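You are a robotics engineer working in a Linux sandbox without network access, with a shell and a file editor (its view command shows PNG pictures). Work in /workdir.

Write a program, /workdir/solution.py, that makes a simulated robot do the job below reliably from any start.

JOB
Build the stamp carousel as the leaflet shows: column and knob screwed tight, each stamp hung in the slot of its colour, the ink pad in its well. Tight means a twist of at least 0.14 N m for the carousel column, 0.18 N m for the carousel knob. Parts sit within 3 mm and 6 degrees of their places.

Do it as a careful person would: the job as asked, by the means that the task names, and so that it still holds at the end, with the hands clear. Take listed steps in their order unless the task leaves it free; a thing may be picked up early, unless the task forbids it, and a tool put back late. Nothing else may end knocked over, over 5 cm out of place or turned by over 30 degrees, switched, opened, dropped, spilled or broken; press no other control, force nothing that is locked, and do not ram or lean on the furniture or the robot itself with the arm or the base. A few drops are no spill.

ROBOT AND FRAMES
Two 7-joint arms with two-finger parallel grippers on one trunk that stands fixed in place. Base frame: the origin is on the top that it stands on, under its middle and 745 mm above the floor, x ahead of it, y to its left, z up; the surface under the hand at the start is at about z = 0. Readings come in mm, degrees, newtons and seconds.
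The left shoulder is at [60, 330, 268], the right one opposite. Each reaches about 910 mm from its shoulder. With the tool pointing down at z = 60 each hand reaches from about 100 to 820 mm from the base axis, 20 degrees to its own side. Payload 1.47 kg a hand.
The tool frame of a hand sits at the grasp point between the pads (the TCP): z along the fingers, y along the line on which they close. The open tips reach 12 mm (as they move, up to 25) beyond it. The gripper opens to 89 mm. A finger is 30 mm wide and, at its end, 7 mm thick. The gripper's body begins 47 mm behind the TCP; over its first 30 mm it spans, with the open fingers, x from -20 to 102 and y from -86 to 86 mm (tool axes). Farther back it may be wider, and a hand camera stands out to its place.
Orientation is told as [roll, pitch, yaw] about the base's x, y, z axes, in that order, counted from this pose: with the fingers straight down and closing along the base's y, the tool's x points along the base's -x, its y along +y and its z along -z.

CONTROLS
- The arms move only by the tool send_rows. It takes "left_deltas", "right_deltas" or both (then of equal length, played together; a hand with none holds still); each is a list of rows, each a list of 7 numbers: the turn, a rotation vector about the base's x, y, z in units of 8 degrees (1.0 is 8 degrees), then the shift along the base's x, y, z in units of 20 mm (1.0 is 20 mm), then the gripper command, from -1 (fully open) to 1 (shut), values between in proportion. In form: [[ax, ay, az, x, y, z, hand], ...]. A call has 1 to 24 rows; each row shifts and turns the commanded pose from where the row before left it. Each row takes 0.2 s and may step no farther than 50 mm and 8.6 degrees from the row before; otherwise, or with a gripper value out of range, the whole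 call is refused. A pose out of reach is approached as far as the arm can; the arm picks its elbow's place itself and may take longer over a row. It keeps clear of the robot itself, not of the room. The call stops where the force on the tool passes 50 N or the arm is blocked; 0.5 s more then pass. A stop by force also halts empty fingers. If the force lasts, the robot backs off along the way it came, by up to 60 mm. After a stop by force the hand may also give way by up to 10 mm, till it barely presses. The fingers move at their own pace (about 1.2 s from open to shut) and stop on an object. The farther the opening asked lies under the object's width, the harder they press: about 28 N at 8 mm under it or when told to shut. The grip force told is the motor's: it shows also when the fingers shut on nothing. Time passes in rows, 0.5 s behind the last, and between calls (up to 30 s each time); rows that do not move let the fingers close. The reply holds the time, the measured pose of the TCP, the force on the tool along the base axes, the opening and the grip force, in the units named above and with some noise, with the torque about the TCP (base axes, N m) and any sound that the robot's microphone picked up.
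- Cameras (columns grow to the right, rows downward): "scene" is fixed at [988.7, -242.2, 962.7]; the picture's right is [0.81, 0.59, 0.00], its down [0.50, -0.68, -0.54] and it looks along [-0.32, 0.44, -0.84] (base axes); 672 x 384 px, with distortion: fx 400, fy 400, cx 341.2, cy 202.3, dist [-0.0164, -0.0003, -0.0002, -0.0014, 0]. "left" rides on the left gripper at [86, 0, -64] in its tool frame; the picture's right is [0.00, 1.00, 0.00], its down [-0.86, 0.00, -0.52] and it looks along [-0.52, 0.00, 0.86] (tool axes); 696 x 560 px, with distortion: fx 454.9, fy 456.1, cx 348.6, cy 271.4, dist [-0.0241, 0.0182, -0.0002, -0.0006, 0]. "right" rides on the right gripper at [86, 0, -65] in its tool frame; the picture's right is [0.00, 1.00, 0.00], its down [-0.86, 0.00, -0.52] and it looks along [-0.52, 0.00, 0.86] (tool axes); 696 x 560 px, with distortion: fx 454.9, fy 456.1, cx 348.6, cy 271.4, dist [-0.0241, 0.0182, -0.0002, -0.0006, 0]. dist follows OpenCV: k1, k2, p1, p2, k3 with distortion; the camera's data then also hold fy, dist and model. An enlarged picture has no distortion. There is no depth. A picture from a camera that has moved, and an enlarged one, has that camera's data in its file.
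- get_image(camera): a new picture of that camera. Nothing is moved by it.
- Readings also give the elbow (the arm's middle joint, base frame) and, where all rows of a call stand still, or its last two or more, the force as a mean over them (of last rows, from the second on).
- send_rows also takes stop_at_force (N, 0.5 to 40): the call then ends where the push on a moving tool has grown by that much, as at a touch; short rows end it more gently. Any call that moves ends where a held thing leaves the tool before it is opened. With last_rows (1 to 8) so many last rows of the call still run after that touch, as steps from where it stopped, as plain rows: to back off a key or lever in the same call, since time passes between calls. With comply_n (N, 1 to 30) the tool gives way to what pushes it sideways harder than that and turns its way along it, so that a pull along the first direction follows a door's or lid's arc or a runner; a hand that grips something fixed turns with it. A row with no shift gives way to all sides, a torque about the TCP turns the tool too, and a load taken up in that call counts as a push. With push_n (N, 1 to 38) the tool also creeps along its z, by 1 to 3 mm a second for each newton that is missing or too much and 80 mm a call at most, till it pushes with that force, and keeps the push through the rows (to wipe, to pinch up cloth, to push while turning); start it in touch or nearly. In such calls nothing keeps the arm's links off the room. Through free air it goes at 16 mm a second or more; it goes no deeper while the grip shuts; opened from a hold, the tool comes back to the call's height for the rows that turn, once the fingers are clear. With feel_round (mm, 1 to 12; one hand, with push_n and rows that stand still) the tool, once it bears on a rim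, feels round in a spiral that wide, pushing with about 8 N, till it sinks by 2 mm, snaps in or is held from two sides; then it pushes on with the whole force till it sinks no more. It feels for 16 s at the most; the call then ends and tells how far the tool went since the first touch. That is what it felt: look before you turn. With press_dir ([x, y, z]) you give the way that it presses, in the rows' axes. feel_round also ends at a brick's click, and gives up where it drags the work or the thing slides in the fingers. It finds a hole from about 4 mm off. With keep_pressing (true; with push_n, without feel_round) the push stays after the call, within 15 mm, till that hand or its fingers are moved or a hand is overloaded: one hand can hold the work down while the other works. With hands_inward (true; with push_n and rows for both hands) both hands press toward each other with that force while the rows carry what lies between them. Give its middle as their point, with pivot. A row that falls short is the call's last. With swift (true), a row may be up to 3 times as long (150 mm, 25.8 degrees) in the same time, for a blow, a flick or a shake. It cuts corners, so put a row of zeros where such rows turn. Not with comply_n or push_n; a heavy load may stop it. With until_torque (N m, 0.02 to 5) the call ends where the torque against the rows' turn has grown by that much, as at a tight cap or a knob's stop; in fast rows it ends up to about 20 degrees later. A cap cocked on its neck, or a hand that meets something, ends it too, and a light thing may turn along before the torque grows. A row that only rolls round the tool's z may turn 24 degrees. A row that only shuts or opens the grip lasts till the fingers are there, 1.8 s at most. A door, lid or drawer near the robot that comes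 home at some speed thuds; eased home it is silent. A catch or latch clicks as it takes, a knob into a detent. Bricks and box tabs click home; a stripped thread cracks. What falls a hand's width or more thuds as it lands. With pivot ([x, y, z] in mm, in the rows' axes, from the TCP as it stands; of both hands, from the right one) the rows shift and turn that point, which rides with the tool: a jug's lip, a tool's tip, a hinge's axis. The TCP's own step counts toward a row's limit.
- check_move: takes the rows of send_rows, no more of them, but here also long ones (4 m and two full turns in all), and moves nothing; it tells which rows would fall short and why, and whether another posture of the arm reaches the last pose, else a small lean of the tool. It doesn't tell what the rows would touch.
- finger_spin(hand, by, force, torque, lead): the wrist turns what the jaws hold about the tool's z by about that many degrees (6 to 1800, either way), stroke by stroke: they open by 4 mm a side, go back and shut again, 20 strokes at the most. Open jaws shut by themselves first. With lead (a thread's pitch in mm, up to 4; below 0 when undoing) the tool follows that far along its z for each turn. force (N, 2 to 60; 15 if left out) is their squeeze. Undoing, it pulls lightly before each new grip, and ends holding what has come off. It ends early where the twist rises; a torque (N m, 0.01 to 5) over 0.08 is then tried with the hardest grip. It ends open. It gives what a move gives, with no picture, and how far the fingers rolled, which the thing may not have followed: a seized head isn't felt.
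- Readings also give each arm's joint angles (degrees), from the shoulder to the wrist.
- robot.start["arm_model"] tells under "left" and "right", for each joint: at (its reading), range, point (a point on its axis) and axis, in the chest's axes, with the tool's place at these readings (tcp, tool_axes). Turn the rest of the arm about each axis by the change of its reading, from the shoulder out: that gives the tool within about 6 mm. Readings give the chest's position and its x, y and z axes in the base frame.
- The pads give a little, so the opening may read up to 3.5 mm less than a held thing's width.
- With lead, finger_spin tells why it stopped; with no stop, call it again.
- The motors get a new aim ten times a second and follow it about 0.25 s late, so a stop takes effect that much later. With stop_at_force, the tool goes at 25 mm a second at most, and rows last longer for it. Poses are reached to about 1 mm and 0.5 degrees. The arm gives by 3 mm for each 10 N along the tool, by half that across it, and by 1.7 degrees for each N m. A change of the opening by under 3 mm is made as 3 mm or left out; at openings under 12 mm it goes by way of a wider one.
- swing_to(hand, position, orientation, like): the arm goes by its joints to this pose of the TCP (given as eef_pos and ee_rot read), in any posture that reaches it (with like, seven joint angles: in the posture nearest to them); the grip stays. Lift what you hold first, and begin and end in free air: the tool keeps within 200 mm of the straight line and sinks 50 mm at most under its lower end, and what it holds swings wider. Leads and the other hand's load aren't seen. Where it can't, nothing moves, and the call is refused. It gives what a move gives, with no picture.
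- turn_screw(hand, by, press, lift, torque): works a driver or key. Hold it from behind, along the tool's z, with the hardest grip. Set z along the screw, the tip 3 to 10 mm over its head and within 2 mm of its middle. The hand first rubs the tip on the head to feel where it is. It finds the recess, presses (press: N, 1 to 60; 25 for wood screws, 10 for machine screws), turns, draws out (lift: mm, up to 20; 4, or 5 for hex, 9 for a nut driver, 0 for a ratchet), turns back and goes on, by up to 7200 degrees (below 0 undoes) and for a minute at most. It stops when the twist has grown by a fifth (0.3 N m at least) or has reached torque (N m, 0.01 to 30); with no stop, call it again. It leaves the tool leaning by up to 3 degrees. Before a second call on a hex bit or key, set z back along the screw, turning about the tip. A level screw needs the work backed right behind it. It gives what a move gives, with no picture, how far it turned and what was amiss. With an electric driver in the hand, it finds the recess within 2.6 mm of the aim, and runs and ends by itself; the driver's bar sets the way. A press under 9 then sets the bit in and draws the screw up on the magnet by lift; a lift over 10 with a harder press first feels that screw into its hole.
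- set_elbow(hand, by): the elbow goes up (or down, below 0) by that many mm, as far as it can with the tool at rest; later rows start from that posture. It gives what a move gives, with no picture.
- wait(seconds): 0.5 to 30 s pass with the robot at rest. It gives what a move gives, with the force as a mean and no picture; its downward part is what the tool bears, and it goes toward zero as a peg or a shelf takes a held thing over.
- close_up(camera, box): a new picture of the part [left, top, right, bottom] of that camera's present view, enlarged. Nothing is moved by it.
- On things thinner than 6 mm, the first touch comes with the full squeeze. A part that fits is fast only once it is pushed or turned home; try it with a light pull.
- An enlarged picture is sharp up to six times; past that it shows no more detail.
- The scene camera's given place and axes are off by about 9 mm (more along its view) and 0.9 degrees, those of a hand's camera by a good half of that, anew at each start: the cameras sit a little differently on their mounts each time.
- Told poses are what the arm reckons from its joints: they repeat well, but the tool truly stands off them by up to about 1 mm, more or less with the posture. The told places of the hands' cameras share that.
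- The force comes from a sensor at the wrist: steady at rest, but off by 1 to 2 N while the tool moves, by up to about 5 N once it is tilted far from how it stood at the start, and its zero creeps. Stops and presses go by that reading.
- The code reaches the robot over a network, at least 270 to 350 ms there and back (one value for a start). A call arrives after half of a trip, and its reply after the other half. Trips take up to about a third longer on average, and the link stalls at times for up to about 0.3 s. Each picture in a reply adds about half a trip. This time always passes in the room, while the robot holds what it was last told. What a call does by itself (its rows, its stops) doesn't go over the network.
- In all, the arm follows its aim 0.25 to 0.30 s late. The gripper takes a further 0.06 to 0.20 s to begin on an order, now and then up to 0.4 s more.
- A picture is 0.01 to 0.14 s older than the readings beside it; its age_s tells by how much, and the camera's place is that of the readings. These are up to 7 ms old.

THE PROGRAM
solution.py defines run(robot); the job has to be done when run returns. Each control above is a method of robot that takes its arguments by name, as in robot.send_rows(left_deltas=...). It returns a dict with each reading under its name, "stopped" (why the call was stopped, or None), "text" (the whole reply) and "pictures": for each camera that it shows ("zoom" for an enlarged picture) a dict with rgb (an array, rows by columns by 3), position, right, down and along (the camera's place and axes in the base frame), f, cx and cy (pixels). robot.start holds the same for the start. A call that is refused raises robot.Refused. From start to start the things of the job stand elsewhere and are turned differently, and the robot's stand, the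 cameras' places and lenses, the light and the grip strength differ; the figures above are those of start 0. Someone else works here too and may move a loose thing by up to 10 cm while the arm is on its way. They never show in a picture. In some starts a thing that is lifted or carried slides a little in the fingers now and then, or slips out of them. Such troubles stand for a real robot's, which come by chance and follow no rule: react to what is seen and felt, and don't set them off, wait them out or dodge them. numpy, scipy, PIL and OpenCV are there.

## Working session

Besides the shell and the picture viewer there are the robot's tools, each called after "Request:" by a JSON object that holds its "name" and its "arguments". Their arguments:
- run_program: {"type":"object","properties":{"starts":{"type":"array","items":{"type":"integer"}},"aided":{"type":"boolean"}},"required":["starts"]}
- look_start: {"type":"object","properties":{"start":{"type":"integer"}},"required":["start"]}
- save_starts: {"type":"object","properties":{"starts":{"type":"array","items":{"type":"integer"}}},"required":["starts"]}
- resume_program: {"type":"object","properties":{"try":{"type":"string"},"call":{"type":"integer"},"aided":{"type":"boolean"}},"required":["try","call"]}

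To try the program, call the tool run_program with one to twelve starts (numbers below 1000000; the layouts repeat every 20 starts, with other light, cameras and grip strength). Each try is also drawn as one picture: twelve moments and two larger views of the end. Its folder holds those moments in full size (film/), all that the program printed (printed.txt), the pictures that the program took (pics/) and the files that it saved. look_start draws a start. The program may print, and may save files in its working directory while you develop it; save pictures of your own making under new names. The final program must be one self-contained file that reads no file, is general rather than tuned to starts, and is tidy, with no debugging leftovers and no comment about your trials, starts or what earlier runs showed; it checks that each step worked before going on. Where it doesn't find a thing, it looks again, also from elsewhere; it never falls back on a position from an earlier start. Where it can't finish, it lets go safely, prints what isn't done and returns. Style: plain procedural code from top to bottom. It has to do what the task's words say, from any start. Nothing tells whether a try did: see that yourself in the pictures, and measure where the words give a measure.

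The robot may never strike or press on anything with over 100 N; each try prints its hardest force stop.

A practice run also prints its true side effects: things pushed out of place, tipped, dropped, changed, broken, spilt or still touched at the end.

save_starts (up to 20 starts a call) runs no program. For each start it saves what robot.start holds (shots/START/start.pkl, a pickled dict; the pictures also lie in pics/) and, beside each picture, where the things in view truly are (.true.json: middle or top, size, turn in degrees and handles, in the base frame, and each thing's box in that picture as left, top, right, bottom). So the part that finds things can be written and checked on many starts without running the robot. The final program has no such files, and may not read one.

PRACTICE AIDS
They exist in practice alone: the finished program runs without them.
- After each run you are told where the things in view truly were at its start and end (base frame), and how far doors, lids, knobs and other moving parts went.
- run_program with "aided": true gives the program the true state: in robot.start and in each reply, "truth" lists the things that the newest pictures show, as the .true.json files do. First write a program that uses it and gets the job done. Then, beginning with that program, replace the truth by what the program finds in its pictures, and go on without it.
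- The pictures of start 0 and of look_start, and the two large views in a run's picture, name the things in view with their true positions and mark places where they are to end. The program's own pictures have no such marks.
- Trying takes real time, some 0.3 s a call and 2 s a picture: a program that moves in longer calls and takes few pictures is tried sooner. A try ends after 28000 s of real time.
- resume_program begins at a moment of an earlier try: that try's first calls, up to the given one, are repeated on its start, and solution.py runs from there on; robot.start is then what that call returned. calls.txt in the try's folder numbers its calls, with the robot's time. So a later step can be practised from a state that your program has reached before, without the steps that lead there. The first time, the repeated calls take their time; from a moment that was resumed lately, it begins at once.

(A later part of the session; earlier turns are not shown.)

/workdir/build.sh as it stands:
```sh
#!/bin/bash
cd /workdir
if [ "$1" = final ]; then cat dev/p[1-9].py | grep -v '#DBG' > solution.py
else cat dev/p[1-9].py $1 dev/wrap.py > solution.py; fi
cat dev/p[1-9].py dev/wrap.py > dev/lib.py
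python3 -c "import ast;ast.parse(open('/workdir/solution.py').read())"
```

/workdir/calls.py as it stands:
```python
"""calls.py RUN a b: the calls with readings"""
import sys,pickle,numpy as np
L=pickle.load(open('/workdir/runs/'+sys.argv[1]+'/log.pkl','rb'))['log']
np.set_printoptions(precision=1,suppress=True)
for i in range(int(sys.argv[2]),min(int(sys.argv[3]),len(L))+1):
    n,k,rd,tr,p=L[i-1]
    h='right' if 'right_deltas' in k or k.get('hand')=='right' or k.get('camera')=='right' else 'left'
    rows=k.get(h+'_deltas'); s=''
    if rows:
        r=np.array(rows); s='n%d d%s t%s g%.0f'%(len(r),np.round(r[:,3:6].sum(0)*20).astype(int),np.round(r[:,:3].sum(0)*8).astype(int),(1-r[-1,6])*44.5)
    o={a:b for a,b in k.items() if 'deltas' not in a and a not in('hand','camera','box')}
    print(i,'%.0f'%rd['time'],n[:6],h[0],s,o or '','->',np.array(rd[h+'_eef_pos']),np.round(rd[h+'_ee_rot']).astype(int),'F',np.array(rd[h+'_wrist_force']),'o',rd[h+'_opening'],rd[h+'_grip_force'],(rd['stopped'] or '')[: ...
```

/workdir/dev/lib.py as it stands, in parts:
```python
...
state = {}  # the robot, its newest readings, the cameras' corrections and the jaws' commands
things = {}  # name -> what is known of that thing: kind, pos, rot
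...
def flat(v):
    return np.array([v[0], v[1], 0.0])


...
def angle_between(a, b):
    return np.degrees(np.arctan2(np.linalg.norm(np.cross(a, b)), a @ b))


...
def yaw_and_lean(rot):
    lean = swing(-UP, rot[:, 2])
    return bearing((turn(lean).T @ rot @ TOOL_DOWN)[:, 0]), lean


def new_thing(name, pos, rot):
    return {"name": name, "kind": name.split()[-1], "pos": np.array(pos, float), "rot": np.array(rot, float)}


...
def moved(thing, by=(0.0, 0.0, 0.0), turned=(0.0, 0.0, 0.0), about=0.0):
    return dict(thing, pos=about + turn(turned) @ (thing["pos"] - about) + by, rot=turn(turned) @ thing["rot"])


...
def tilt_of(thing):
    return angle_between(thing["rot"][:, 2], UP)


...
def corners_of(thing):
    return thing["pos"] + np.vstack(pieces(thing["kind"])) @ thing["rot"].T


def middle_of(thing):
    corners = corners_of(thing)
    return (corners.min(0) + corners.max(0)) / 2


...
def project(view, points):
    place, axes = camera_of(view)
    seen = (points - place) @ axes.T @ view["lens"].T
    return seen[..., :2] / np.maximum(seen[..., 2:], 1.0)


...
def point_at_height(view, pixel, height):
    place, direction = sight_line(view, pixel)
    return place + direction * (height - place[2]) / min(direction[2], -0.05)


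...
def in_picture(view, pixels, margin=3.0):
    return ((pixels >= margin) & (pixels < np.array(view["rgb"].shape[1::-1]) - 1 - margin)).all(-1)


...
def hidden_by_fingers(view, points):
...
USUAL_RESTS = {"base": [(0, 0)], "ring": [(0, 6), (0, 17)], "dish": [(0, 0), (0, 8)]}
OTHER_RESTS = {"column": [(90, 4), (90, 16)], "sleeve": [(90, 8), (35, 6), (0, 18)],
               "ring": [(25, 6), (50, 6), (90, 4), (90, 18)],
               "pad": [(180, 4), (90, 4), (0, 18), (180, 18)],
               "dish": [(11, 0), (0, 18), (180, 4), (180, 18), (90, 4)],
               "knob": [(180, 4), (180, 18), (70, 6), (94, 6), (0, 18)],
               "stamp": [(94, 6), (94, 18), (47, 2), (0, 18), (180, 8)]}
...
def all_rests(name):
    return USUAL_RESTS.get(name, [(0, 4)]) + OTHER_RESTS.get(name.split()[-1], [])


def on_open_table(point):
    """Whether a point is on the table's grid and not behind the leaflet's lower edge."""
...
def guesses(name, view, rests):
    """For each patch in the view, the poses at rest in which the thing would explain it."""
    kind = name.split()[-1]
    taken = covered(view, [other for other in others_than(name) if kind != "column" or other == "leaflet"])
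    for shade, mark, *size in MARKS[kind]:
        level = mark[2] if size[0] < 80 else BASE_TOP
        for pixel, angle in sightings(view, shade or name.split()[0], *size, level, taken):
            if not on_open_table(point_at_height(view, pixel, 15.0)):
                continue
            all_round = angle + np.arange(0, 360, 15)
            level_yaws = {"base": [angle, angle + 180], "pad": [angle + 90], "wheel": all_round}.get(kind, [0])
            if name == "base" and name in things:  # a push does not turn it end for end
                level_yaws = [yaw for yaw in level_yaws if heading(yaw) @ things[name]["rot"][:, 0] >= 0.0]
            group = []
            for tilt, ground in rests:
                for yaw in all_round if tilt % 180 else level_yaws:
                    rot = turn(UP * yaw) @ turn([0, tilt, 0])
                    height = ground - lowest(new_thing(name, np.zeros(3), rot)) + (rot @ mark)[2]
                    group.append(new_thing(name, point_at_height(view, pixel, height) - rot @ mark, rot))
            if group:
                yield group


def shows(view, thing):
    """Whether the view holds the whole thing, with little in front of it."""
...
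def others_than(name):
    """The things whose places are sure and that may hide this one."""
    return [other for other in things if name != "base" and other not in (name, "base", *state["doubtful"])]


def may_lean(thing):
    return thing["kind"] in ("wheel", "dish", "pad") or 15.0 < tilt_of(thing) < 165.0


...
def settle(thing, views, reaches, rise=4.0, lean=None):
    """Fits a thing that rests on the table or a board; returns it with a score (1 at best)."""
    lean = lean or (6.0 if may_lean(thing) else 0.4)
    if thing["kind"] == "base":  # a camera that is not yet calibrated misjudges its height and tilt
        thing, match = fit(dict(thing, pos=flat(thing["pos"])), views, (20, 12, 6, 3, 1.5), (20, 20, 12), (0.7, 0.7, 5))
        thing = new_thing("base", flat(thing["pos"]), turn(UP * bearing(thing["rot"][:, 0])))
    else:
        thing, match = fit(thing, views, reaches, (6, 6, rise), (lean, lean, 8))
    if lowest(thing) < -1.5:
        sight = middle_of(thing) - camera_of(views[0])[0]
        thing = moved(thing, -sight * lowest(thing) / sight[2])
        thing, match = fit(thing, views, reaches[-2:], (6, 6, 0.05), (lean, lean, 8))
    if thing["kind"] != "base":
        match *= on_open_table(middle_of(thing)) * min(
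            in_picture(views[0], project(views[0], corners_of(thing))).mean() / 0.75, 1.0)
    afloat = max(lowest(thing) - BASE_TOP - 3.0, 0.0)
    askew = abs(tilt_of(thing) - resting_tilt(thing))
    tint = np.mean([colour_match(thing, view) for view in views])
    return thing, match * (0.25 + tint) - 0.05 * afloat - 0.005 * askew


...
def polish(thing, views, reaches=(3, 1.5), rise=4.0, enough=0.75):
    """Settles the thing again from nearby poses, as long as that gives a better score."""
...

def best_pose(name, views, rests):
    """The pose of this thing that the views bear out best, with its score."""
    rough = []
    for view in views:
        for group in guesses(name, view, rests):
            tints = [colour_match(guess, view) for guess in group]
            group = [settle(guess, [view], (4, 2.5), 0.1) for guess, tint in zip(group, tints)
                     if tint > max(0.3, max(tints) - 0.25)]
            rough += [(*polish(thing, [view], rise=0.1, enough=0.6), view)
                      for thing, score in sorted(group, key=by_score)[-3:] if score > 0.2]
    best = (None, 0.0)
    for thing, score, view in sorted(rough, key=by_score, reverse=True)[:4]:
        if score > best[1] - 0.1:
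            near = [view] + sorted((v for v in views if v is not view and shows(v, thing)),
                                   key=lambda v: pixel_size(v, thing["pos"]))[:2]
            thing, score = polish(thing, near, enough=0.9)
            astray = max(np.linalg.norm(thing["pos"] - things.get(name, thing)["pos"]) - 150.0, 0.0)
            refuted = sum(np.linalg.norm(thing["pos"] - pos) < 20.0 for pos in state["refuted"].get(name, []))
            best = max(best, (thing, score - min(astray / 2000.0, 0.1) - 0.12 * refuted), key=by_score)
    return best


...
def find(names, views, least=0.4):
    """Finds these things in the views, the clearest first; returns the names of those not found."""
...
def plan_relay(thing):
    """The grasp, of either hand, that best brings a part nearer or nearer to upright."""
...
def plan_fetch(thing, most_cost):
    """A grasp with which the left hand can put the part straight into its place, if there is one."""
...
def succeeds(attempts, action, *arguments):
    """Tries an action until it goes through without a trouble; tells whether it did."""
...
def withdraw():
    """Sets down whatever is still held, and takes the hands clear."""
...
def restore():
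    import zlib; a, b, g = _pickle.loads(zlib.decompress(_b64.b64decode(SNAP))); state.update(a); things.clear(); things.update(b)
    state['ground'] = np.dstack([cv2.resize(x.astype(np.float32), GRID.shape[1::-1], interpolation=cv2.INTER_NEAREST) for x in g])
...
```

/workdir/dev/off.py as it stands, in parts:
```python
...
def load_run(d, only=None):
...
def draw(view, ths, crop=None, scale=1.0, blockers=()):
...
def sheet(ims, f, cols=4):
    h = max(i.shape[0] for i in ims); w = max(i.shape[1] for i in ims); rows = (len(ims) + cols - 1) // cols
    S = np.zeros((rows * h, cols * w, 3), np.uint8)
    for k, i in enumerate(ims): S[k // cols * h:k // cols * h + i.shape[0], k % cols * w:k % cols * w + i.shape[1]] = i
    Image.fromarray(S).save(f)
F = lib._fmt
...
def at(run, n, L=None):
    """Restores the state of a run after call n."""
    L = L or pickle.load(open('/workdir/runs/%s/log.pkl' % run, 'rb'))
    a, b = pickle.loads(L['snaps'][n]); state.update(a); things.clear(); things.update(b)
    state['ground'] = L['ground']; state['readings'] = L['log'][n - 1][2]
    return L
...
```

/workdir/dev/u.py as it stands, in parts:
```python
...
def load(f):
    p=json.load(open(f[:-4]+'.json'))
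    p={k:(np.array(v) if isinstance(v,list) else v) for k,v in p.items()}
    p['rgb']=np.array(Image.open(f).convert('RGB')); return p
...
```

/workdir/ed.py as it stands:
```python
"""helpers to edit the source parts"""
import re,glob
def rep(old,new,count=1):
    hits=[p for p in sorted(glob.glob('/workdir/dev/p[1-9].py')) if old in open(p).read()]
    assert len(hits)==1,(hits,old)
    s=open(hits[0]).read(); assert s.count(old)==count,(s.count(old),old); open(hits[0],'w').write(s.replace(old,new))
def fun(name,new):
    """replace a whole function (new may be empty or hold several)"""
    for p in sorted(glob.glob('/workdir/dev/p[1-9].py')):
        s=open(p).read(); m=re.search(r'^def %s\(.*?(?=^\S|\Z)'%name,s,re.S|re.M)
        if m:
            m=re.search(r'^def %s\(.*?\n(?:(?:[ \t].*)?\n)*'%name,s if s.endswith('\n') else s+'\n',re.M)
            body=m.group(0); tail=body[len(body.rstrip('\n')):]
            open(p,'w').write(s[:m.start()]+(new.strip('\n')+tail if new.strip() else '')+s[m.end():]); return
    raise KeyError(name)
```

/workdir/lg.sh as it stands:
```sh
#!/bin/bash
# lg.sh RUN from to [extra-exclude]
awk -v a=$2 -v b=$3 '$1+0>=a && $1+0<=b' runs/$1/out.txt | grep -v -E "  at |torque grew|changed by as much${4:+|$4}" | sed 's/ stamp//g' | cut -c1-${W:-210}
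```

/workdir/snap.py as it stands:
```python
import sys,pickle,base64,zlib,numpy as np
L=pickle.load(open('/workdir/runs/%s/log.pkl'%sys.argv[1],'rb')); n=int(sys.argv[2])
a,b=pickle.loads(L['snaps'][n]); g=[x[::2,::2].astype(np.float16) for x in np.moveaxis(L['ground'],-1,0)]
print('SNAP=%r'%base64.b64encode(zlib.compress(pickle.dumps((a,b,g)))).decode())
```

```bash
cd /workdir/dev && sed -n 40,46p ../runs/047_start906/out.txt | cut -c1-150; cat > t73.py <<'E'
from off import *
import time
run='047_start906'
L,V,T=load_run('/workdir/runs/'+run,only=list(range(1,80))); ims=[]
at(run,34,L); S=[v for v in V if v['n']<=34]; print([v['n'] for v in S]); S=S[5:]+S[1:5:2]
false=things.pop('column'); true=new_thing('column',[435.3,19.7,8],np.eye(3))
for v in S:
    t=time.time()
    print(v['n'],F(best_pose('column',[v],[(0,4)])),'| true',shows(v,true),F(settle(true,[v],(3,1.5))[1]),'false',shows(v,false),F(settle(false,[v],(3,1.5))[1]),'%.1f'%(time.time()-t))
    if in_picture(v,project(v,middle_of(false))): ims.append(draw(v,[false],crop=(middle_of(false),80,300)))
    if in_picture(v,project(v,middle_of(true))): ims.append(draw(v,[true],crop=(middle_of(true),80,300)))
print(F(best_pose('column',S,[(0,4)])))
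sheet(ims,'/workdir/v/a.png',4)
E
python3 t73.py
```

```text
34 79s score 0.84
34 79s found <pink stamp [556.5 645.0 8.0] t0.0>98 y0.3> 
34 79s score 0.83
34 79s found <orange stamp [696.9 713.0 0.0] t0.0>-9 y0.2> 
34 79s score 0.76
34 79s found <column [311.9 765.9 -0.0] t0.0>-149 y-0.0> 
34 79s score 0.82
[8, 10, 12, 15, 18, 20, 22, 24, 27, 29, 31, 34]
20 [<column [311.9 765.9 -0.0] t0.0>-149 y-0.0> 0.76] | true False 0.00 false False 0.76 0.4
22 [<column [504.2 604.2 8.0] t0.0>83 y0.2> 0.42] | true False 0.04 false False 0.04 0.8
24 [<column [435.8 19.8 8.0] t0.0>19 y-0.2> 0.69] | true True 0.68 false False -0.00 0.6
27 [<column [436.6 20.9 8.0] t0.0>-42 y-0.3> 0.83] | true True 0.83 false False -0.00 0.8
29 [<column [331.0 -101.4 0.0] t0.0>-142 y-0.0> 0.27] | true False 0.28 false False -0.00 1.0
31 [<column [438.7 22.6 -0.0] t0.0>-165 y0.6> 0.72] | true False 0.70 false False -0.00 0.4
34 [<column [437.9 23.3 8.0] t0.0>-34 y-0.6> 0.87] | true True 0.34 false False -0.00 0.8
10 [<column [453.4 89.3 -0.0] t0.0>147 y0.1> 0.22] | true False 0.30 false False -0.00 0.3
15 [<column [423.6 556.9 -0.0] t0.0>-134 y0.6> 0.50] | true False 0.00 false False -0.00 0.4
[<column [311.9 765.9 -0.0] t0.0>-149 y-0.0> 0.76]
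```

View /workdir/v/a.png

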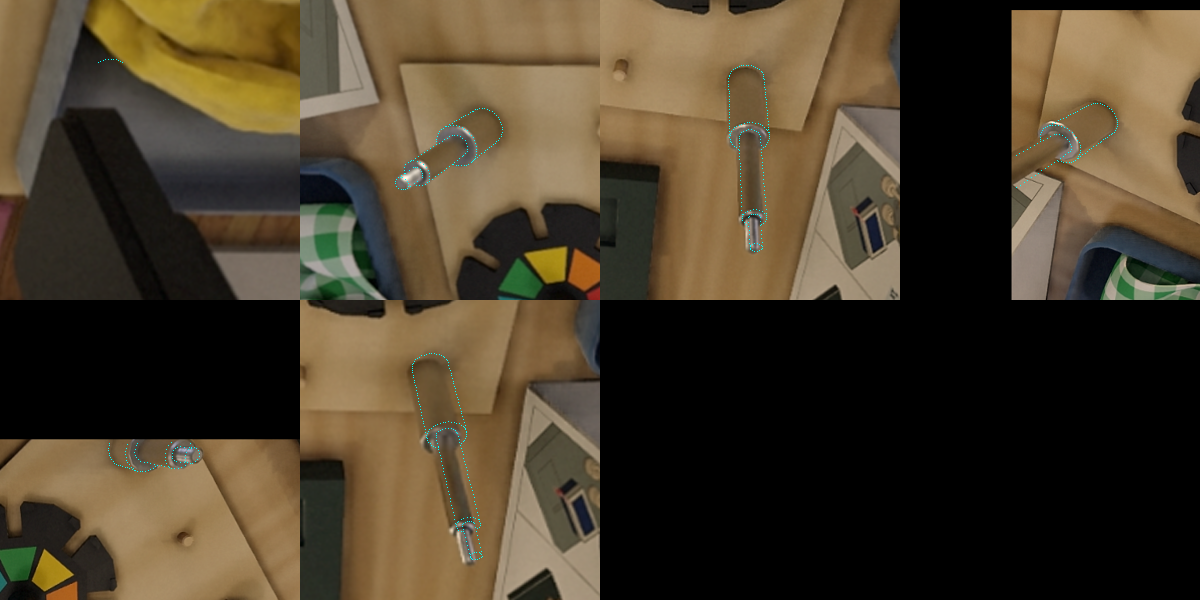

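```bash
cd /workdir && python3 - <<'E'
from ed import *
rep('''        match *= on_open_table(middle_of(thing)) * min(
            in_picture(views[0], project(views[0], corners_of(thing))).mean() / 0.75, 1.0)
''','''        inside = in_picture(views[0], project(views[0], corners_of(thing)))
        clear = inside & ~hidden_by_fingers(views[0], corners_of(thing))
        match *= on_open_table(middle_of(thing)) * min(inside.mean() / 0.75, clear.mean() / 0.45, 1.0)
''')
rep('"column": [(90, 4), (90, 16)], "sleeve": [(90, 8), (35, 6), (0, 18)],','"column": [(90, 4), (90, 16), (25, 8), (12, 8)], "sleeve": [(90, 8), (35, 6), (0, 18)],')
rep('''            astray = max(np.linalg.norm(thing["pos"] - things.get(name, thing)["pos"]) - 150.0, 0.0)
            refuted = sum(np.linalg.norm(thing["pos"] - pos) < 20.0 for pos in state["refuted"].get(name, []))
            best = max(best, (thing, score - min(astray / 2000.0, 0.1) - 0.12 * refuted), key=by_score)
''','''            best = max(best, (thing, score - unlikeliness(thing)), key=by_score)
''')
rep('''def best_pose(name''','''def unlikeliness(thing):
    """What tells against a pose: that it is far from the last one, was refuted, or is where another thing is."""
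    name = thing["name"]
    astray = max(np.linalg.norm(thing["pos"] - things.get(name, thing)["pos"]) - 150.0, 0.0)
    refuted = sum(np.linalg.norm(thing["pos"] - pos) < 20.0 for pos in state["refuted"].get(name, []))
    clash = any(np.linalg.norm(thing["pos"] - things[other]["pos"]) < 18.0 for other in others_than(name))
    return min(astray / 2000.0, 0.1) + 0.12 * refuted + 0.25 * (clash and name == "column")


def best_pose(name''')
rep('15.0 < tilt_of(thing) < 165.0','10.0 < tilt_of(thing) < 170.0')
E
./build.sh; cd dev; cat > t73.py <<'E'
from off import *
import time
run='047_start906'
L,V,T=load_run('/workdir/runs/'+run,only=list(range(1,110))); ims=[]
at(run,34,L); S=[v for v in V if v['n']<=34]; S=S[5:]+S[1:5:2]
false=things.pop('column'); print(F(best_pose('column',S,[(0,4)])))
for v in V:
    if v['n']>=37 and not v['zoom']:
        at(run,v['n'],L); t=time.time()
        a=best_pose('column',[v],[(0,4)]); b=best_pose('column',[v],OTHER_RESTS['column']); p=np.array([422,42,71.])
        print(v['n'],F(a),F(b),'%.1f'%(time.time()-t),in_picture(v,project(v,p)))
        if v['n']>60 and in_picture(v,project(v,p)): ims.append(draw(v,[b[0]] if b[0] else [],crop=(p,90,300)))
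sheet(ims,'/workdir/v/a.png',4)
E
timeout 570 python3 t73.py
```

```text
[<column [436.5 20.6 8.0] t0.0>-73 y4.1> 0.64]
37 [None 0.00] [<column [314.4 873.0 13.2] t29.2>-43 y-51.5> 0.22] 1.1 False
40 [<column [290.6 856.6 -0.0] t0.0>-95 y0.0> 0.36] [<column [699.3 551.4 3.8] t20.5>-77 y-85.1> 0.43] 23.7 False
42 [<column [401.7 864.9 -0.0] t0.0>36 y-0.0> 0.24] [<column [478.1 881.7 13.0] t27.8>-127 y-132.3> 0.40] 11.0 False
44 [<column [503.1 599.8 0.0] t0.0>46 y0.2> 0.13] [<column [502.2 593.8 18.7] t22.9>81 y82.6> 0.46] 12.1 False
46 [<column [530.8 595.9 8.0] t0.0>-35 y-0.0> 0.37] [<column [487.3 616.7 12.6] t25.0>-26 y-24.5> 0.46] 9.9 False
48 [<column [729.0 637.4 8.0] t0.0>-52 y0.0> 0.21] [<column [657.0 549.5 12.5] t25.0>11 y2.6> 0.55] 12.0 False
51 [<column [434.6 19.2 8.0] t0.0>17 y-0.0> 0.62] [<column [429.0 -5.0 12.5] t25.0>77 y68.9> 0.71] 21.4 True
53 [<column [435.6 19.8 8.0] t0.0>4 y-0.2> 0.69] [<column [416.3 36.0 4.5] t25.0>-39 y-33.9> 0.53] 19.5 True
64 [<column [345.9 -81.5 0.0] t0.0>-131 y-0.1> 0.38] [<column [434.7 19.4 12.6] t25.0>122 y117.7> 0.64] 16.8 True
66 [<column [414.7 60.6 -0.0] t0.0>105 y-0.1> 0.32] [<column [438.2 19.8 5.2] t29.1>117 y118.6> 0.73] 23.2 True
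69 [<column [350.7 -110.3 8.0] t0.0>-51 y-0.6> 0.26] [<column [434.1 19.1 12.5] t25.0>121 y115.4> 0.61] 19.2 True
71 [<column [436.2 552.5 8.0] t0.0>87 y0.0> 0.20] [<column [684.1 563.6 9.8] t9.5>62 y40.5> 0.04] 15.4 False
74 [<column [373.3 -92.6 -0.0] t0.0>-97 y0.3> 0.36] [<column [337.3 -67.9 12.6] t25.0>-32 y-32.5> 0.47] 28.1 True
76 [<column [355.3 -112.3 8.0] t0.0>36 y0.1> 0.35] [<column [328.7 -78.1 2.7] t14.5>-110 y-88.8> 0.47] 33.6 True
79 [<column [439.3 533.1 17.3] t0.0>125 y0.5> 0.14] [<column [463.3 28.0 12.6] t25.0>84 y81.7> 0.42] 13.6 True
81 [<column [415.4 60.0 8.0] t0.0>163 y0.5> 0.34] [<column [432.7 13.3 12.5] t25.0>119 y140.8> 0.78] 11.1 True
83 [<column [662.3 532.6 8.0] t0.0>136 y0.4> 0.24] [<column [500.7 630.3 12.6] t25.0>-75 y-70.7> 0.41] 18.4 False
85 [<column [539.3 600.0 8.0] t0.0>-73 y0.0> 0.24] [<column [492.3 611.7 12.1] t22.3>-13 y-17.3> 0.16] 8.3 False
87 [<column [685.1 680.9 0.0] t0.0>-10 y-0.1> 0.20] [<column [695.8 529.5 12.6] t25.0>119 y115.2> 0.45] 16.2 False
91 [<column [414.0 56.2 -0.0] t0.0>163 y-2.0> 0.48] [<column [436.9 19.6 21.9] t25.0>122 y119.4> 0.74] 17.1 True
93 [<column [269.5 -74.7 17.3] t0.0>-153 y0.9> 0.31] [<column [439.5 21.9 12.6] t25.0>119 y121.7> 0.85] 14.3 True
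96 [<column [348.5 -111.4 -0.0] t0.0>-40 y-0.4> 0.28] [<column [431.0 20.3 12.1] t22.3>114 y115.2> 0.56] 16.3 True
98 [<column [693.3 587.0 0.0] t0.0>-10 y0.0> 0.31] [<column [687.2 573.2 2.2] t12.0>65 y65.0> 0.40] 18.0 False
101 [<column [429.1 -106.2 -0.0] t0.0>-61 y-1.6> 0.32] [<column [337.4 -68.2 12.6] t25.0>-32 y-32.7> 0.49] 24.8 True
103 [<column [349.9 -130.2 8.0] t0.0>-179 y-0.1> 0.33] [<column [316.5 -90.8 11.1] t16.6>-5 y-21.0> 0.44] 46.3 True
106 [<column [482.6 494.7 8.0] t0.0>17 y-0.0> 0.24] [<column [435.3 19.4 12.6] t25.0>81 y85.4> 0.42] 13.0 True
108 [<column [454.1 543.4 0.0] t0.0>-42 y-0.1> 0.25] [<column [418.2 512.8 4.6] t25.0>44 y46.9> 0.52] 3.7 False
```

View /workdir/v/a.png

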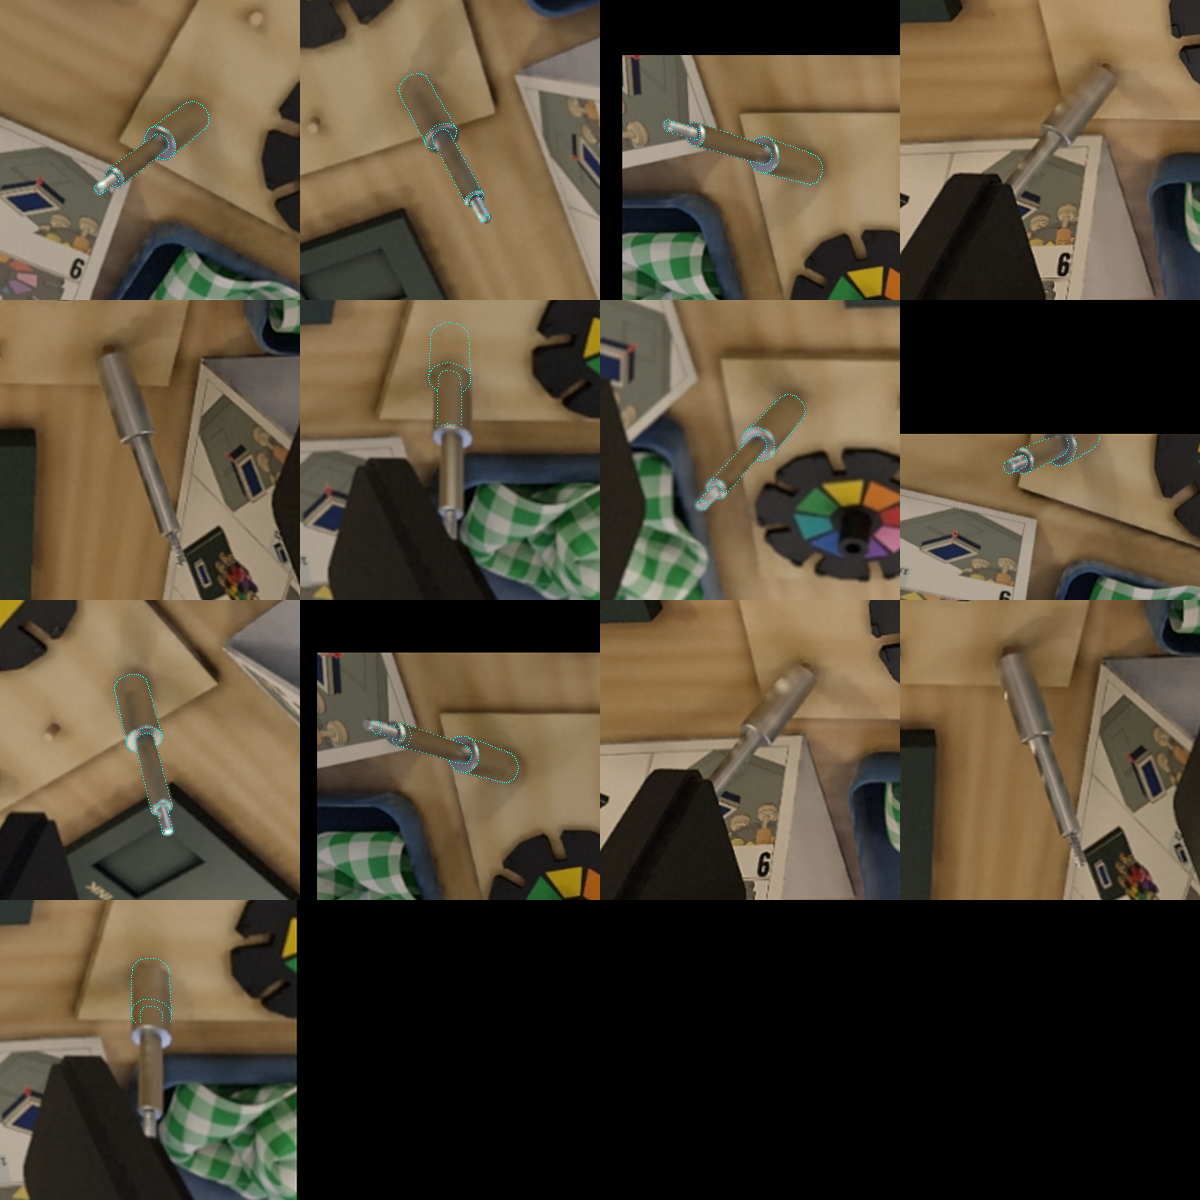

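```bash
cd /workdir && python3 - <<'E'
from ed import *
rep('(25, 8), (12, 8)]','(25, 8)]')
rep('10.0 < tilt_of(thing) < 170.0','15.0 < tilt_of(thing) < 165.0')
fun('unlikeliness','''def unlikeliness(thing):
    """What tells against a pose: that it is far from the last one, or was refuted.

    The column, which has no colour to go by, is not where another thing is, and leans only on its peg.
    """
    name = thing["name"]
    astray = np.linalg.norm(flat(thing["pos"] - things.get(name, thing)["pos"]))
    refuted = sum(np.linalg.norm(thing["pos"] - pos) < 20.0 for pos in state["refuted"].get(name, []))
    against = np.clip((astray - 150.0) / 2000.0, 0.0, 0.1) + 0.12 * refuted
    if name == "column":
        against += 0.25 * any(np.linalg.norm(thing["pos"] - things[other]["pos"]) < 18.0 for other in others_than(name))
        if 15.0 < tilt_of(thing) < 45.0:
            against += 0.05 if name in things and astray < 15.0 else 1.0
    return against
''')
rep('''                    group.append(new_thing(name, point_at_height(view, pixel, height) - rot @ mark, rot))
            if group:''','''                    group.append(new_thing(name, point_at_height(view, pixel, height) - rot @ mark, rot))
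            group = [guess for guess in group if unlikeliness(guess) < 1.0]
            if group:''')
E
./build.sh; cd dev; sed -i "s/if v\['n'\]>=37 and not/if 51<=v['n']<=70 and not/" t73.py; cat >> t73.py <<'E'
at(run,64,L); v=next(v for v in V if v['n']==64); print(find(['column'],[v],least=0.5)); th=things['column']; print(F(th))
for g in (plan_fetch(th,8.0),plan_relay(th),plan_relay(moved(th,turned=[-3,0,0],about=th['pos']))):
    print('   ',g and (g['hand'],g['lean'],round(g['cost'],1),F(g['pos']),F(yaw_and_lean(g['rot'])),F(g['held'])))
E
timeout 570 python3 t73.py
```

```text
[<column [436.5 20.6 8.0] t0.0>-73 y4.1> 0.64]
51 [<column [434.6 19.2 8.0] t0.0>17 y-0.0> 0.62] [<column [320.3 -14.5 28.1] t90.0>-109 y160.9> 0.41] 6.7 True
53 [<column [435.6 19.8 8.0] t0.0>4 y-0.2> 0.69] [<column [336.0 162.2 10.8] t90.0>-59 y-149.3> 0.32] 6.4 True
64 [<column [345.9 -81.5 0.0] t0.0>-131 y-0.1> 0.38] [<column [434.7 19.4 12.6] t25.0>122 y117.7> 0.59] 8.9 True
66 [<column [414.7 60.6 -0.0] t0.0>105 y-0.1> 0.32] [<column [436.6 20.8 12.6] t25.0>121 y139.3> 0.69] 9.5 True
69 [<column [350.7 -110.3 8.0] t0.0>-51 y-0.6> 0.26] [<column [434.1 19.1 12.5] t25.0>121 y115.4> 0.56] 10.9 True
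[]
<column [434.7 19.4 12.6] t25.0>122 y117.7>
    ('left', -20, np.float64(1.0), '[417.5 47.2 92.5]', '[120.26 [-4.0 -3.0 0.0]]', '<column [25.7 0.0 82.5] t160.0>-180 y-177.8>')
    ('right', 0, np.float64(0.3), '[415.5 50.7 91.4]', '[-59.85 [-21.3 -13.1 0.0]]', '<column [0.0 -0.0 87.0] t180.0>68 y2.1>')
    ('right', 0, np.float64(0.3), '[415.5 54.8 89.7]', '[-60.17 [-24.2 -13.2 0.0]]', '<column [0.0 -0.0 87.0] t180.0>-53 y1.4>')
```

```bash
cd /workdir/dev && cat > t70.py <<'E'
from off import *
import time,re
for d in sorted(glob.glob('/workdir/runs/04[347]_start*'))[int(sys.argv[1])::2]:
    run=os.path.basename(d)
    ms=[m for m in re.finditer(r'^(\d+) \S+ seen <([a-z ]+) \[[^>]+>[^>]+> ([\d.-]+) was',open(d+'/out.txt').read(),re.M)]
    L,V,T=load_run(d,only=[int(m[1])+k for m in ms for k in (-1,0)]); V={v['n']:v for v in V}
    for m in ms:
        n,name=int(m[1]),m[2]; at(run,n-1,L); t=time.time()
        a=polish(things[name],[V[n]],(3,1.5,0.7),enough=0.65); c=corners_of(a[0]); cl=(in_picture(V[n],project(V[n],c))&~hidden_by_fingers(V[n],c)).mean()
        if cl<0.5: print('hidden',run,n,F(a),m[3],cl)
        if name!='column': continue
        r=best_pose(name,[V[n-1]],all_rests(name))[0] or a[0]; b=polish(r,[V[n]],(3,1.5,0.7),enough=0.65)
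        dd=np.linalg.norm(middle_of(a[0])-middle_of(b[0])); an=angle_between(a[0]['rot'][:,2],b[0]['rot'][:,2])
        if dd>1.5 or an>3: print('*' if b[1]>a[1] else ' ',run,n,F(a),F(b),'%.1fs'%(time.time()-t),flush=True)
    print('done',flush=True)
E
(export OMP_NUM_THREADS=1; timeout 570 python3 t70.py 0 > /tmp/a.txt 2>&1 & timeout 570 python3 t70.py 1 > /tmp/b.txt 2>&1; wait); cat /tmp/a.txt /tmp/b.txt | grep -v done | cut -c1-190;  cat /tmp/a.txt /tmp/b.txt | grep -c done
```

```text
  047_start906 49 [<column [681.8 554.6 17.3] t0.0>8 y0.1> 0.41] [<column [730.9 636.9 8.0] t0.0>35 y0.0> 0.03] 2.7s
  047_start906 109 [<column [432.9 541.9 8.0] t0.0>144 y0.1> 0.12] [<column [547.2 556.8 18.8] t90.0>-81 y9.2> -0.00] 2.3s
  047_start906 119 [<column [439.6 532.6 17.3] t0.0>77 y3.2> 0.40] [<column [512.3 590.4 -0.0] t0.0>25 y1.0> 0.15] 2.6s
  047_start906 215 [<column [711.6 660.8 8.0] t0.0>-16 y4.1> 0.47] [<column [629.6 846.3 28.0] t90.0>-0 y89.6> 0.18] 2.8s
  047_start906 235 [<column [371.7 -39.1 -0.0] t0.0>-23 y-0.0> 0.11] [<column [319.5 -140.1 10.8] t90.0>129 y39.4> 0.08] 6.8s
30
```

```bash
cd /workdir && python3 calls.py 047_start906 58 64 | cut -c1-150; cat > dev/e45.py <<'E'

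def main():
    restore()
    state["troubled"] = True
    for name in ("column",):
        print(name, succeeds(4, do_step, name))
    withdraw()
E
(cat dev/e45.py; python3 snap.py 047_start906 62) > dev/_e.py && ./build.sh dev/_e.py; sed -n 58,66p runs/047_start906/calls.txt | cut -c1-100; W=150 ./lg.sh 047_start911 208 222 "  at "
```

```text
58 194 send_r l n1 d[0 0 6] t[0 0 0] g0  -> [435.4  20.2 101.1] [  0   0 135] F [-0.6 -0.2 -1.8] o 11.6 27.8 
59 196 send_r l n3 d[ 0  0 24] t[0 0 0] g0  -> [435.3  20.4 125.3] [  0   0 135] F [-0.2  0.3 -2. ] o 11.6 27.8 
60 197 send_r l n3 d[ 0  0 45] t[0 0 0] g0  -> [435.1  20.  170.7] [  0   0 135] F [-0.3  0.  -0.1] o 0.0 22.4 stopped in row 3 (left hand): the held 
61 198 send_r l n1 d[0 0 0] t[0 0 0] g0  -> [435.2  20.  170.5] [  0   0 135] F [-0.2  0.   0. ] o 0.0 22.7 
62 200 send_r l n6 d[ 0  0 70] t[0 0 0] g0  -> [435.2  19.9 240.1] [  0   0 135] F [-0.4 -0.1 -0.2] o 0.0 23.0 
63 204 send_r l n11 d[44 26 99] t[-1  0 75] g89  -> [479.6  46.  339.2] [   0    0 -149] F [-0.3 -0.2  0.1] o 88.8 0.0 
64 204 get_im l   -> [479.6  46.  339.2] [   0    0 -149] F [-0.3 -0.2  0.1] o 88.8 0.0 
58 194.2 s send_rows
59 195.7 s send_rows
60 197.3 s send_rows
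61 198.4 s send_rows
62 200.5 s send_rows
63 203.6 s send_rows
64 203.9 s get_image
65 228.4 s send_rows
66 228.7 s get_image
210 513s in place? <dish [640.3 216.6 122.5] t0.2>-133 y-166.0> 0.99 0.90 1.76 [0.7 -0.5 1.5] 
210 513s found <dish [639.6 217.1 122.5] t0.0>-111 y-166.3> 
210 513s plan knob direct left [20 31 27.40 8.50] 12 2.43 [672.2 -59.8 49.5] [150.00 [-6.0 -10.4 0.0]]
213 518s seen <knob [674.4 -62.8 -0.0] t0.0>-137 y-0.0> 1.04 was <knob [675.1 -61.5 8.0] t0.0>-31 y-0.3> 
213 518s found <knob [674.4 -62.8 -0.0] t0.0>-137 y-0.0> 
216 526s gripped knob 0.00 27.60 27.60
221 535s held <knob [-8.9 0.4 37.1] t155.9>1 y-32.0> 0.45 was <knob [-5.0 0.4 40.9] t168.0>1 y-30.6> 
221 535s column <column [639.8 216.0 18.0] t0.0>-73 y-166.3> 0.86 [0.3 -1.1 -0.0]
221 535s found <base [596.1 205.3 0.0] t0.0>-111 y-166.3> 
```

Request:
{"name": "resume_program", "arguments": {"try": "047_start906", "call": 62}}

```text
start 906: the program ran to its end; ended at 378 s after 76 calls; force stops 0; side effects: none; picture: runs/048_start906/film.png
truly, at the start (base frame, mm): stamp carousel base middle [555.0, 242.0, 16.0], turned -87.0 degrees; bearing ring middle [590.0, 20.0, 21.0], turned 0.0 degrees; red office stamp middle [750.0, 477.0, 13.0], turned 71.0 degrees; orange office stamp middle [696.0, 712.0, 30.0], turned -167.0 degrees; yellow office stamp middle [530.0, 712.0, 30.0], turned 25.0 degrees; green office stamp middle [711.0, 660.0, 30.0], turned -67.0 degrees; teal office stamp middle [505.0, 608.0, 38.0], turned 48.0 degrees; blue office stamp middle [439.0, 532.0, 38.0], turned -62.0 degrees; purple office stamp middle [681.0, 554.0, 38.0], turned -140.0 degrees; pink office stamp middle [556.0, 644.0, 38.0], turned 104.0 degrees; slotted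 wheel middle [472.0, -103.0, 22.0], turned 100.0 degrees; spacer sleeve middle [634.0, 9.0, 16.0], turned -34.0 degrees; clip dish middle [660.0, -129.0, 15.0], turned 173.0 degrees; blue ink pad tin middle [581.0, 466.0, 18.0], turned -171.0 degrees; carousel column middle [435.0, 20.0, 67.0], turned 0.0 degrees; carousel knob middle [592.0, -59.0, 24.0], turned -94.0 degrees
truly, at the end (base frame, mm): stamp carousel base middle [555.0, 242.0, 16.0], turned -87.0 degrees; bearing ring middle [590.0, 20.0, 21.0], turned 0.0 degrees; red office stamp middle [750.0, 477.0, 13.0], turned 71.0 degrees; orange office stamp middle [696.0, 712.0, 30.0], turned -167.0 degrees; yellow office stamp middle [530.0, 712.0, 30.0], turned 25.0 degrees; green office stamp middle [711.0, 660.0, 30.0], turned -67.0 degrees; teal office stamp middle [505.0, 608.0, 38.0], turned 48.0 degrees; blue office stamp middle [439.0, 532.0, 38.0], turned -62.0 degrees; purple office stamp middle [681.0, 554.0, 38.0], turned -140.0 degrees; pink office stamp middle [556.0, 644.0, 38.0], turned 104.0 degrees; slotted wheel middle [472.0, -103.0, 22.0], turned 100.0 degrees; spacer sleeve middle [634.0, 9.0, 16.0], turned -34.0 degrees; clip dish middle [660.0, -129.0, 15.0], turned 173.0 degrees; blue ink pad tin middle [581.0, 466.0, 18.0], turned -171.0 degrees; carousel column middle [553.0, 287.0, 78.0], turned 48.0 degrees; carousel knob middle [592.0, -59.0, 24.0], turned -94.0 degrees
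column True
```

```bash
cd /workdir; W=170 ./lg.sh 048_start906 0 200 "  at |stroke" | head -24; python3 calls.py 047_start911 216 221 | cut -c1-110; cat > dev/e46.py <<'E'

def main():
    restore()
    for name in ("knob",):
        print(name, succeeds(4, do_step, name))
    withdraw()
E
(cat dev/e46.py; python3 snap.py 047_start911 219) > dev/_e.py && ./build.sh dev/_e.py
```

```text
65 206s doubt <column [435.0 19.7 0.0] t0.1>-135 y2.1> [<column [434.2 20.3 -0.0] t0.0>21 y2.4> 0.25] 
65 206s score 0.55
65 206s found <column [434.8 19.1 12.6] t25.0>121 y107.6> 
65 206s plan column direct left [55 95 11.60 13] -20 0.99 [417.7 47.0 92.5] [120.22 [-4.1 -3.0 0.0]]
68 216s seen <column [435.0 21.0 12.6] t25.0>121 y117.2> 0.85 was <column [434.8 19.1 12.6] t25.0>121 y107.6> 
68 216s found <column [435.0 21.0 12.6] t25.0>121 y117.2> 
71 229s gripped column 0.00 11.90 28.00
76 237s held <column [25.7 -0.2 80.0] t158.4>179 y-177.4> 0.82 was <column [24.6 -0.3 83.0] t160.3>179 y-177.4> 
77 237s base <base [555.6 241.4 -0.0] t0.0>-130 y-87.1> 1.00 [0.5 -0.3 -0.0]
77 237s found <base [555.6 241.4 -0.0] t0.0>-130 y-87.1> 
79 244s lowered 5.13 -0.85 [-2.5 0.8 -1.2] 
83 249s in place? <column [553.3 287.2 23.7] t1.2>-17 y-87.1> 0.83 0.68 1.08 [-0.0 0.8 5.7] 
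83 249s found <column [553.3 286.3 23.7] t0.0>-130 y-87.1> 
131 360s twists [0.0 6.7 9.4 13.5 15.7 15.4 7.6 6.6 6.9 18.1 18.0 16.0 26.0] rest 0.02 -0.04 
136 374s top column 3.90 -0.10 
138 377s real 195.80 cpu 14.74
216 526 send_r l n1 d[0 0 0] t[0 0 0] g0  -> [671.6 -60.6  41.1] [  0  12 150] F [-0.3 -0.5  1. ] o 27.6 27.6 
217 528 send_r l n1 d[0 0 6] t[0 0 0] g0  -> [672.1 -61.   47.2] [  0  12 150] F [-0.4 -0.2  0. ] o 27.6 27.7 
218 529 send_r l n3 d[ 0  0 24] t[0 0 0] g0  -> [672.1 -60.7  71.8] [  0  12 150] F [-0.3 -0.1  0.2] o 27.6 28
219 530 send_r l n3 d[ 0  0 45] t[0 0 0] g0  -> [671.4 -60.6 115.6] [  0  12 150] F [-0.3  0.1 -0.3] o 27.6 27
220 535 send_r l n15 d[-35 279  85] t[ 0  0 24] g0  -> [637.  217.5 200.9] [  0  12 174] F [-0.3  0.   0.2] o 
221 535 close_ l   -> [637.  217.5 200.9] [  0  12 174] F [-0.3  0.   0.2] o 27.6 27.8 
```

Request:
{"name": "resume_program", "arguments": {"try": "047_start911", "call": 219}}

```text
start 911: the program ran to its end; ended at 683 s after 67 calls; force stops 0; side effects: none; picture: runs/049_start911/film.png
truly, at the start (base frame, mm): stamp carousel base middle [596.0, 206.0, 16.0], turned -166.0 degrees; bearing ring middle [590.0, 20.0, 21.0], turned 0.0 degrees; red office stamp middle [576.0, 503.0, 38.0], turned 27.0 degrees; orange office stamp middle [749.0, 573.0, 13.0], turned 106.0 degrees; yellow office stamp middle [547.0, 713.0, 30.0], turned -31.0 degrees; green office stamp middle [513.0, 573.0, 38.0], turned -26.0 degrees; teal office stamp middle [401.0, 473.0, 38.0], turned 9.0 degrees; blue office stamp middle [452.0, 528.0, 38.0], turned -124.0 degrees; purple office stamp middle [587.0, 599.0, 38.0], turned -50.0 degrees; pink office stamp middle [523.0, 644.0, 38.0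], turned -78.0 degrees; slotted wheel middle [477.0, -181.0, 22.0], turned -62.0 degrees; spacer sleeve middle [510.0, 20.0, 16.0], turned 0.0 degrees; clip dish middle [638.0, -130.0, 15.0], turned 166.0 degrees; blue ink pad tin middle [669.0, 705.0, 14.0], turned -81.0 degrees; carousel column middle [435.0, 20.0, 67.0], turned 0.0 degrees; carousel knob middle [676.0, -64.0, 24.0], turned -27.0 degrees
truly, at the end (base frame, mm): stamp carousel base middle [596.0, 206.0, 16.0], turned -166.0 degrees; red office stamp middle [576.0, 503.0, 38.0], turned 27.0 degrees; orange office stamp middle [749.0, 573.0, 13.0], turned 106.0 degrees; yellow office stamp middle [547.0, 713.0, 30.0], turned -31.0 degrees; green office stamp middle [513.0, 573.0, 38.0], turned -26.0 degrees; teal office stamp middle [401.0, 473.0, 38.0], turned 9.0 degrees; blue office stamp middle [452.0, 528.0, 38.0], turned -124.0 degrees; purple office stamp middle [587.0, 599.0, 38.0], turned -50.0 degrees; pink office stamp middle [523.0, 644.0, 38.0], turned -78.0 degrees; slotted wheel middle [640.0, 217.0, 90.0], turned 178.0 degrees; clip dish middle [640.0, 216.0, 128.0], turned 131.0 degrees; blue ink pad tin middle [669.0, 705.0, 14.0], turned -81.0 degrees; carousel column middle [640.0, 217.0, 78.0], turned -20.0 degrees; carousel knob middle [640.0, 217.0, 141.0], turned -18.0 degrees; stamp board middle [540.0, 555.0, 4.0], turned 90.0 degrees; stamp carousel leaflet middle [261.0, 257.0, 133.0], turned 88.0 degrees
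knob True
```

```bash
cd /workdir && ./build.sh; cd dev; cat > t74.py <<'E'
import pickle,glob,os,numpy as np,collections
C=collections.Counter(); nr=0
for d in sorted(glob.glob('/workdir/runs/0[34][0-9]_start*')):
    if not os.path.exists(d+'/log.pkl'): continue
    L=pickle.load(open(d+'/log.pkl','rb')); nr+=len(L['log'])>400
    for i,(name,k,rd,tr,p) in enumerate(L['log']):
        if name=='send_rows' and rd.get('stopped') and 'held' in rd['stopped']:
            st,th=pickle.loads(L['snaps'][i]); h=st.get('held')
            if not h: continue
            rows=np.array(k.get('left_deltas') or k.get('right_deltas')); dxy=np.linalg.norm(rows[:,3:5].sum(0))*20
            p0=np.array(L['log'][i-1][2][h['hand']+'_eef_pos']); p1=np.array(rd[h['hand']+'_eef_pos'])
            if dxy<5: C[h['kind']]+=1
            else:
                b=th['base']; stud=b['pos']+b['rot'][:,0]*-45
                print(os.path.basename(d),i+1,h['name'],'went %.0f of %.0f'%(np.linalg.norm((p1-p0)[:2]),dxy),'z %.0f'%p1[2],'from stud %.0f'%np.linalg.norm((p1-stud)[:2]),rd['stopped'][:20])
print(nr,C)
E
python3 t74.py
```

```text
031_start102 198 dish went 245 of 339 z 210 from stud 95 stopped in row 11 (l
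031_start102 369 red stamp went 148 of 372 z 259 from stud 135 stopped in row 9 (le
031_start117 371 blue stamp went 125 of 363 z 206 from stud 251 stopped in row 4 (le
031_start214 162 sleeve went 121 of 278 z 210 from stud 157 stopped in row 8 (le
031_start214 434 orange stamp went 5 of 83 z 160 from stud 231 stopped in row 5 (le
031_start220 343 red stamp went 324 of 575 z 260 from stud 157 stopped in row 13 (l
031_start220 732 pad went 273 of 272 z 130 from stud 567 stopped in row 14 (l
031_start220 1674 pad went 25 of 59 z 160 from stud 297 stopped in row 5 (le
031_start232 452 yellow stamp went 219 of 367 z 210 from stud 124 stopped in row 10 (l
031_start251 186 knob went 18 of 286 z 212 from stud 262 stopped in row 5 (le
031_start251 216 knob went 66 of 315 z 211 from stud 249 stopped in row 6 (le
031_start251 434 purple stamp went 174 of 384 z 210 from stud 223 stopped in row 9 (le
031_start251 468 yellow stamp went 295 of 518 z 210 from stud 222 stopped in row 12 (l
031_start251 586 pad went 136 of 181 z 161 from stud 449 stopped in row 20 (l
032_start305 337 pink stamp went 15 of 160 z 211 from stud 189 stopped in row 5 (le
032_start305 458 yellow stamp went 94 of 94 z 137 from stud 258 stopped in row 24 (l
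032_start308 145 sleeve went 4 of 257 z 211 from stud 255 stopped in row 5 (le
032_start308 307 blue stamp went 204 of 235 z 210 from stud 125 stopped in row 17 (l
032_start308 488 purple stamp went 56 of 176 z 160 from stud 308 stopped in row 9 (le
033_start400 320 pink stamp went 9 of 447 z 260 from stud 347 stopped in row 5 (le
033_start403 392 red stamp went 262 of 413 z 210 from stud 150 stopped in row 11 (l
033_start403 425 yellow stamp went 157 of 410 z 260 from stud 159 stopped in row 10 (l
033_start407 472 teal stamp went 197 of 358 z 260 from stud 119 stopped in row 10 (l
033_start409 197 knob went 6 of 304 z 132 from stud 298 stopped in row 1 (le
033_start409 354 orange stamp went 257 of 380 z 208 from stud 169 stopped in row 10 (l
033_start410 385 blue stamp went 202 of 294 z 260 from stud 49 stopped in row 10 (l
033_start413 123 wheel went 53 of 422 z 210 from stud 371 stopped in row 6 (le
033_start413 427 red stamp went 280 of 447 z 210 from stud 177 stopped in row 11 (lTraceback (most recent call last):
  File "/workdir/dev/t74.py", line 8, in <module>
    st,th=pickle.loads(L['snaps'][i]); h=st.get('held')
                       ~~~~~~~~~~^^^
KeyError: 104
```

```bash
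cd /workdir/dev; sed -i "s/st,th=pickle.loads(L\['snaps'\]\[i\]); h=st.get('held')/st,th=pickle.loads(L['snaps'][i]) if i in L['snaps'] else ({},0); h=st.get('held')/" t74.py; python3 t74.py | sed 's/ stamp//' | awk '/stud/{print $3, $12, $9}; !/stud/' | sort -k2 -n | tr '\n' ';'
```

```text
80 Counter({'sleeve': 28, 'ring': 25, 'stamp': 17, 'wheel': 16, 'pad': 13, 'knob': 8, 'dish': 6, 'column': 4});blue 49 260;green 59 261;column 80 211;dish 95 210;orange 96 208;sleeve 104 210;teal 119 260;column 122 211;yellow 124 210;blue 125 210;red 127 260;pad 132 70;red 135 259;column 137 210;blue 150 210;red 150 210;red 157 260;sleeve 157 210;yellow 159 260;red 160 210;orange 165 210;orange 169 208;red 177 210;wheel 182 210;pink 189 211;blue 205 260;yellow 222 210;purple 223 210;ring 225 211;orange 231 160;green 248 144;knob 249 211;blue 251 206;sleeve 255 211;yellow 258 137;knob 262 212;yellow 290 160;wheel 291 210;wheel 293 210;pad 297 160;knob 298 132;yellow 300 160;green 304 160;pink 307 160;purple 308 160;dish 339 161;orange 341 138;red 341 160;pink 347 260;sleeve 356 159;orange 362 161;wheel 371 210;yellow 400 160;knob 417 70;pad 449 161;pad 567 130;
```

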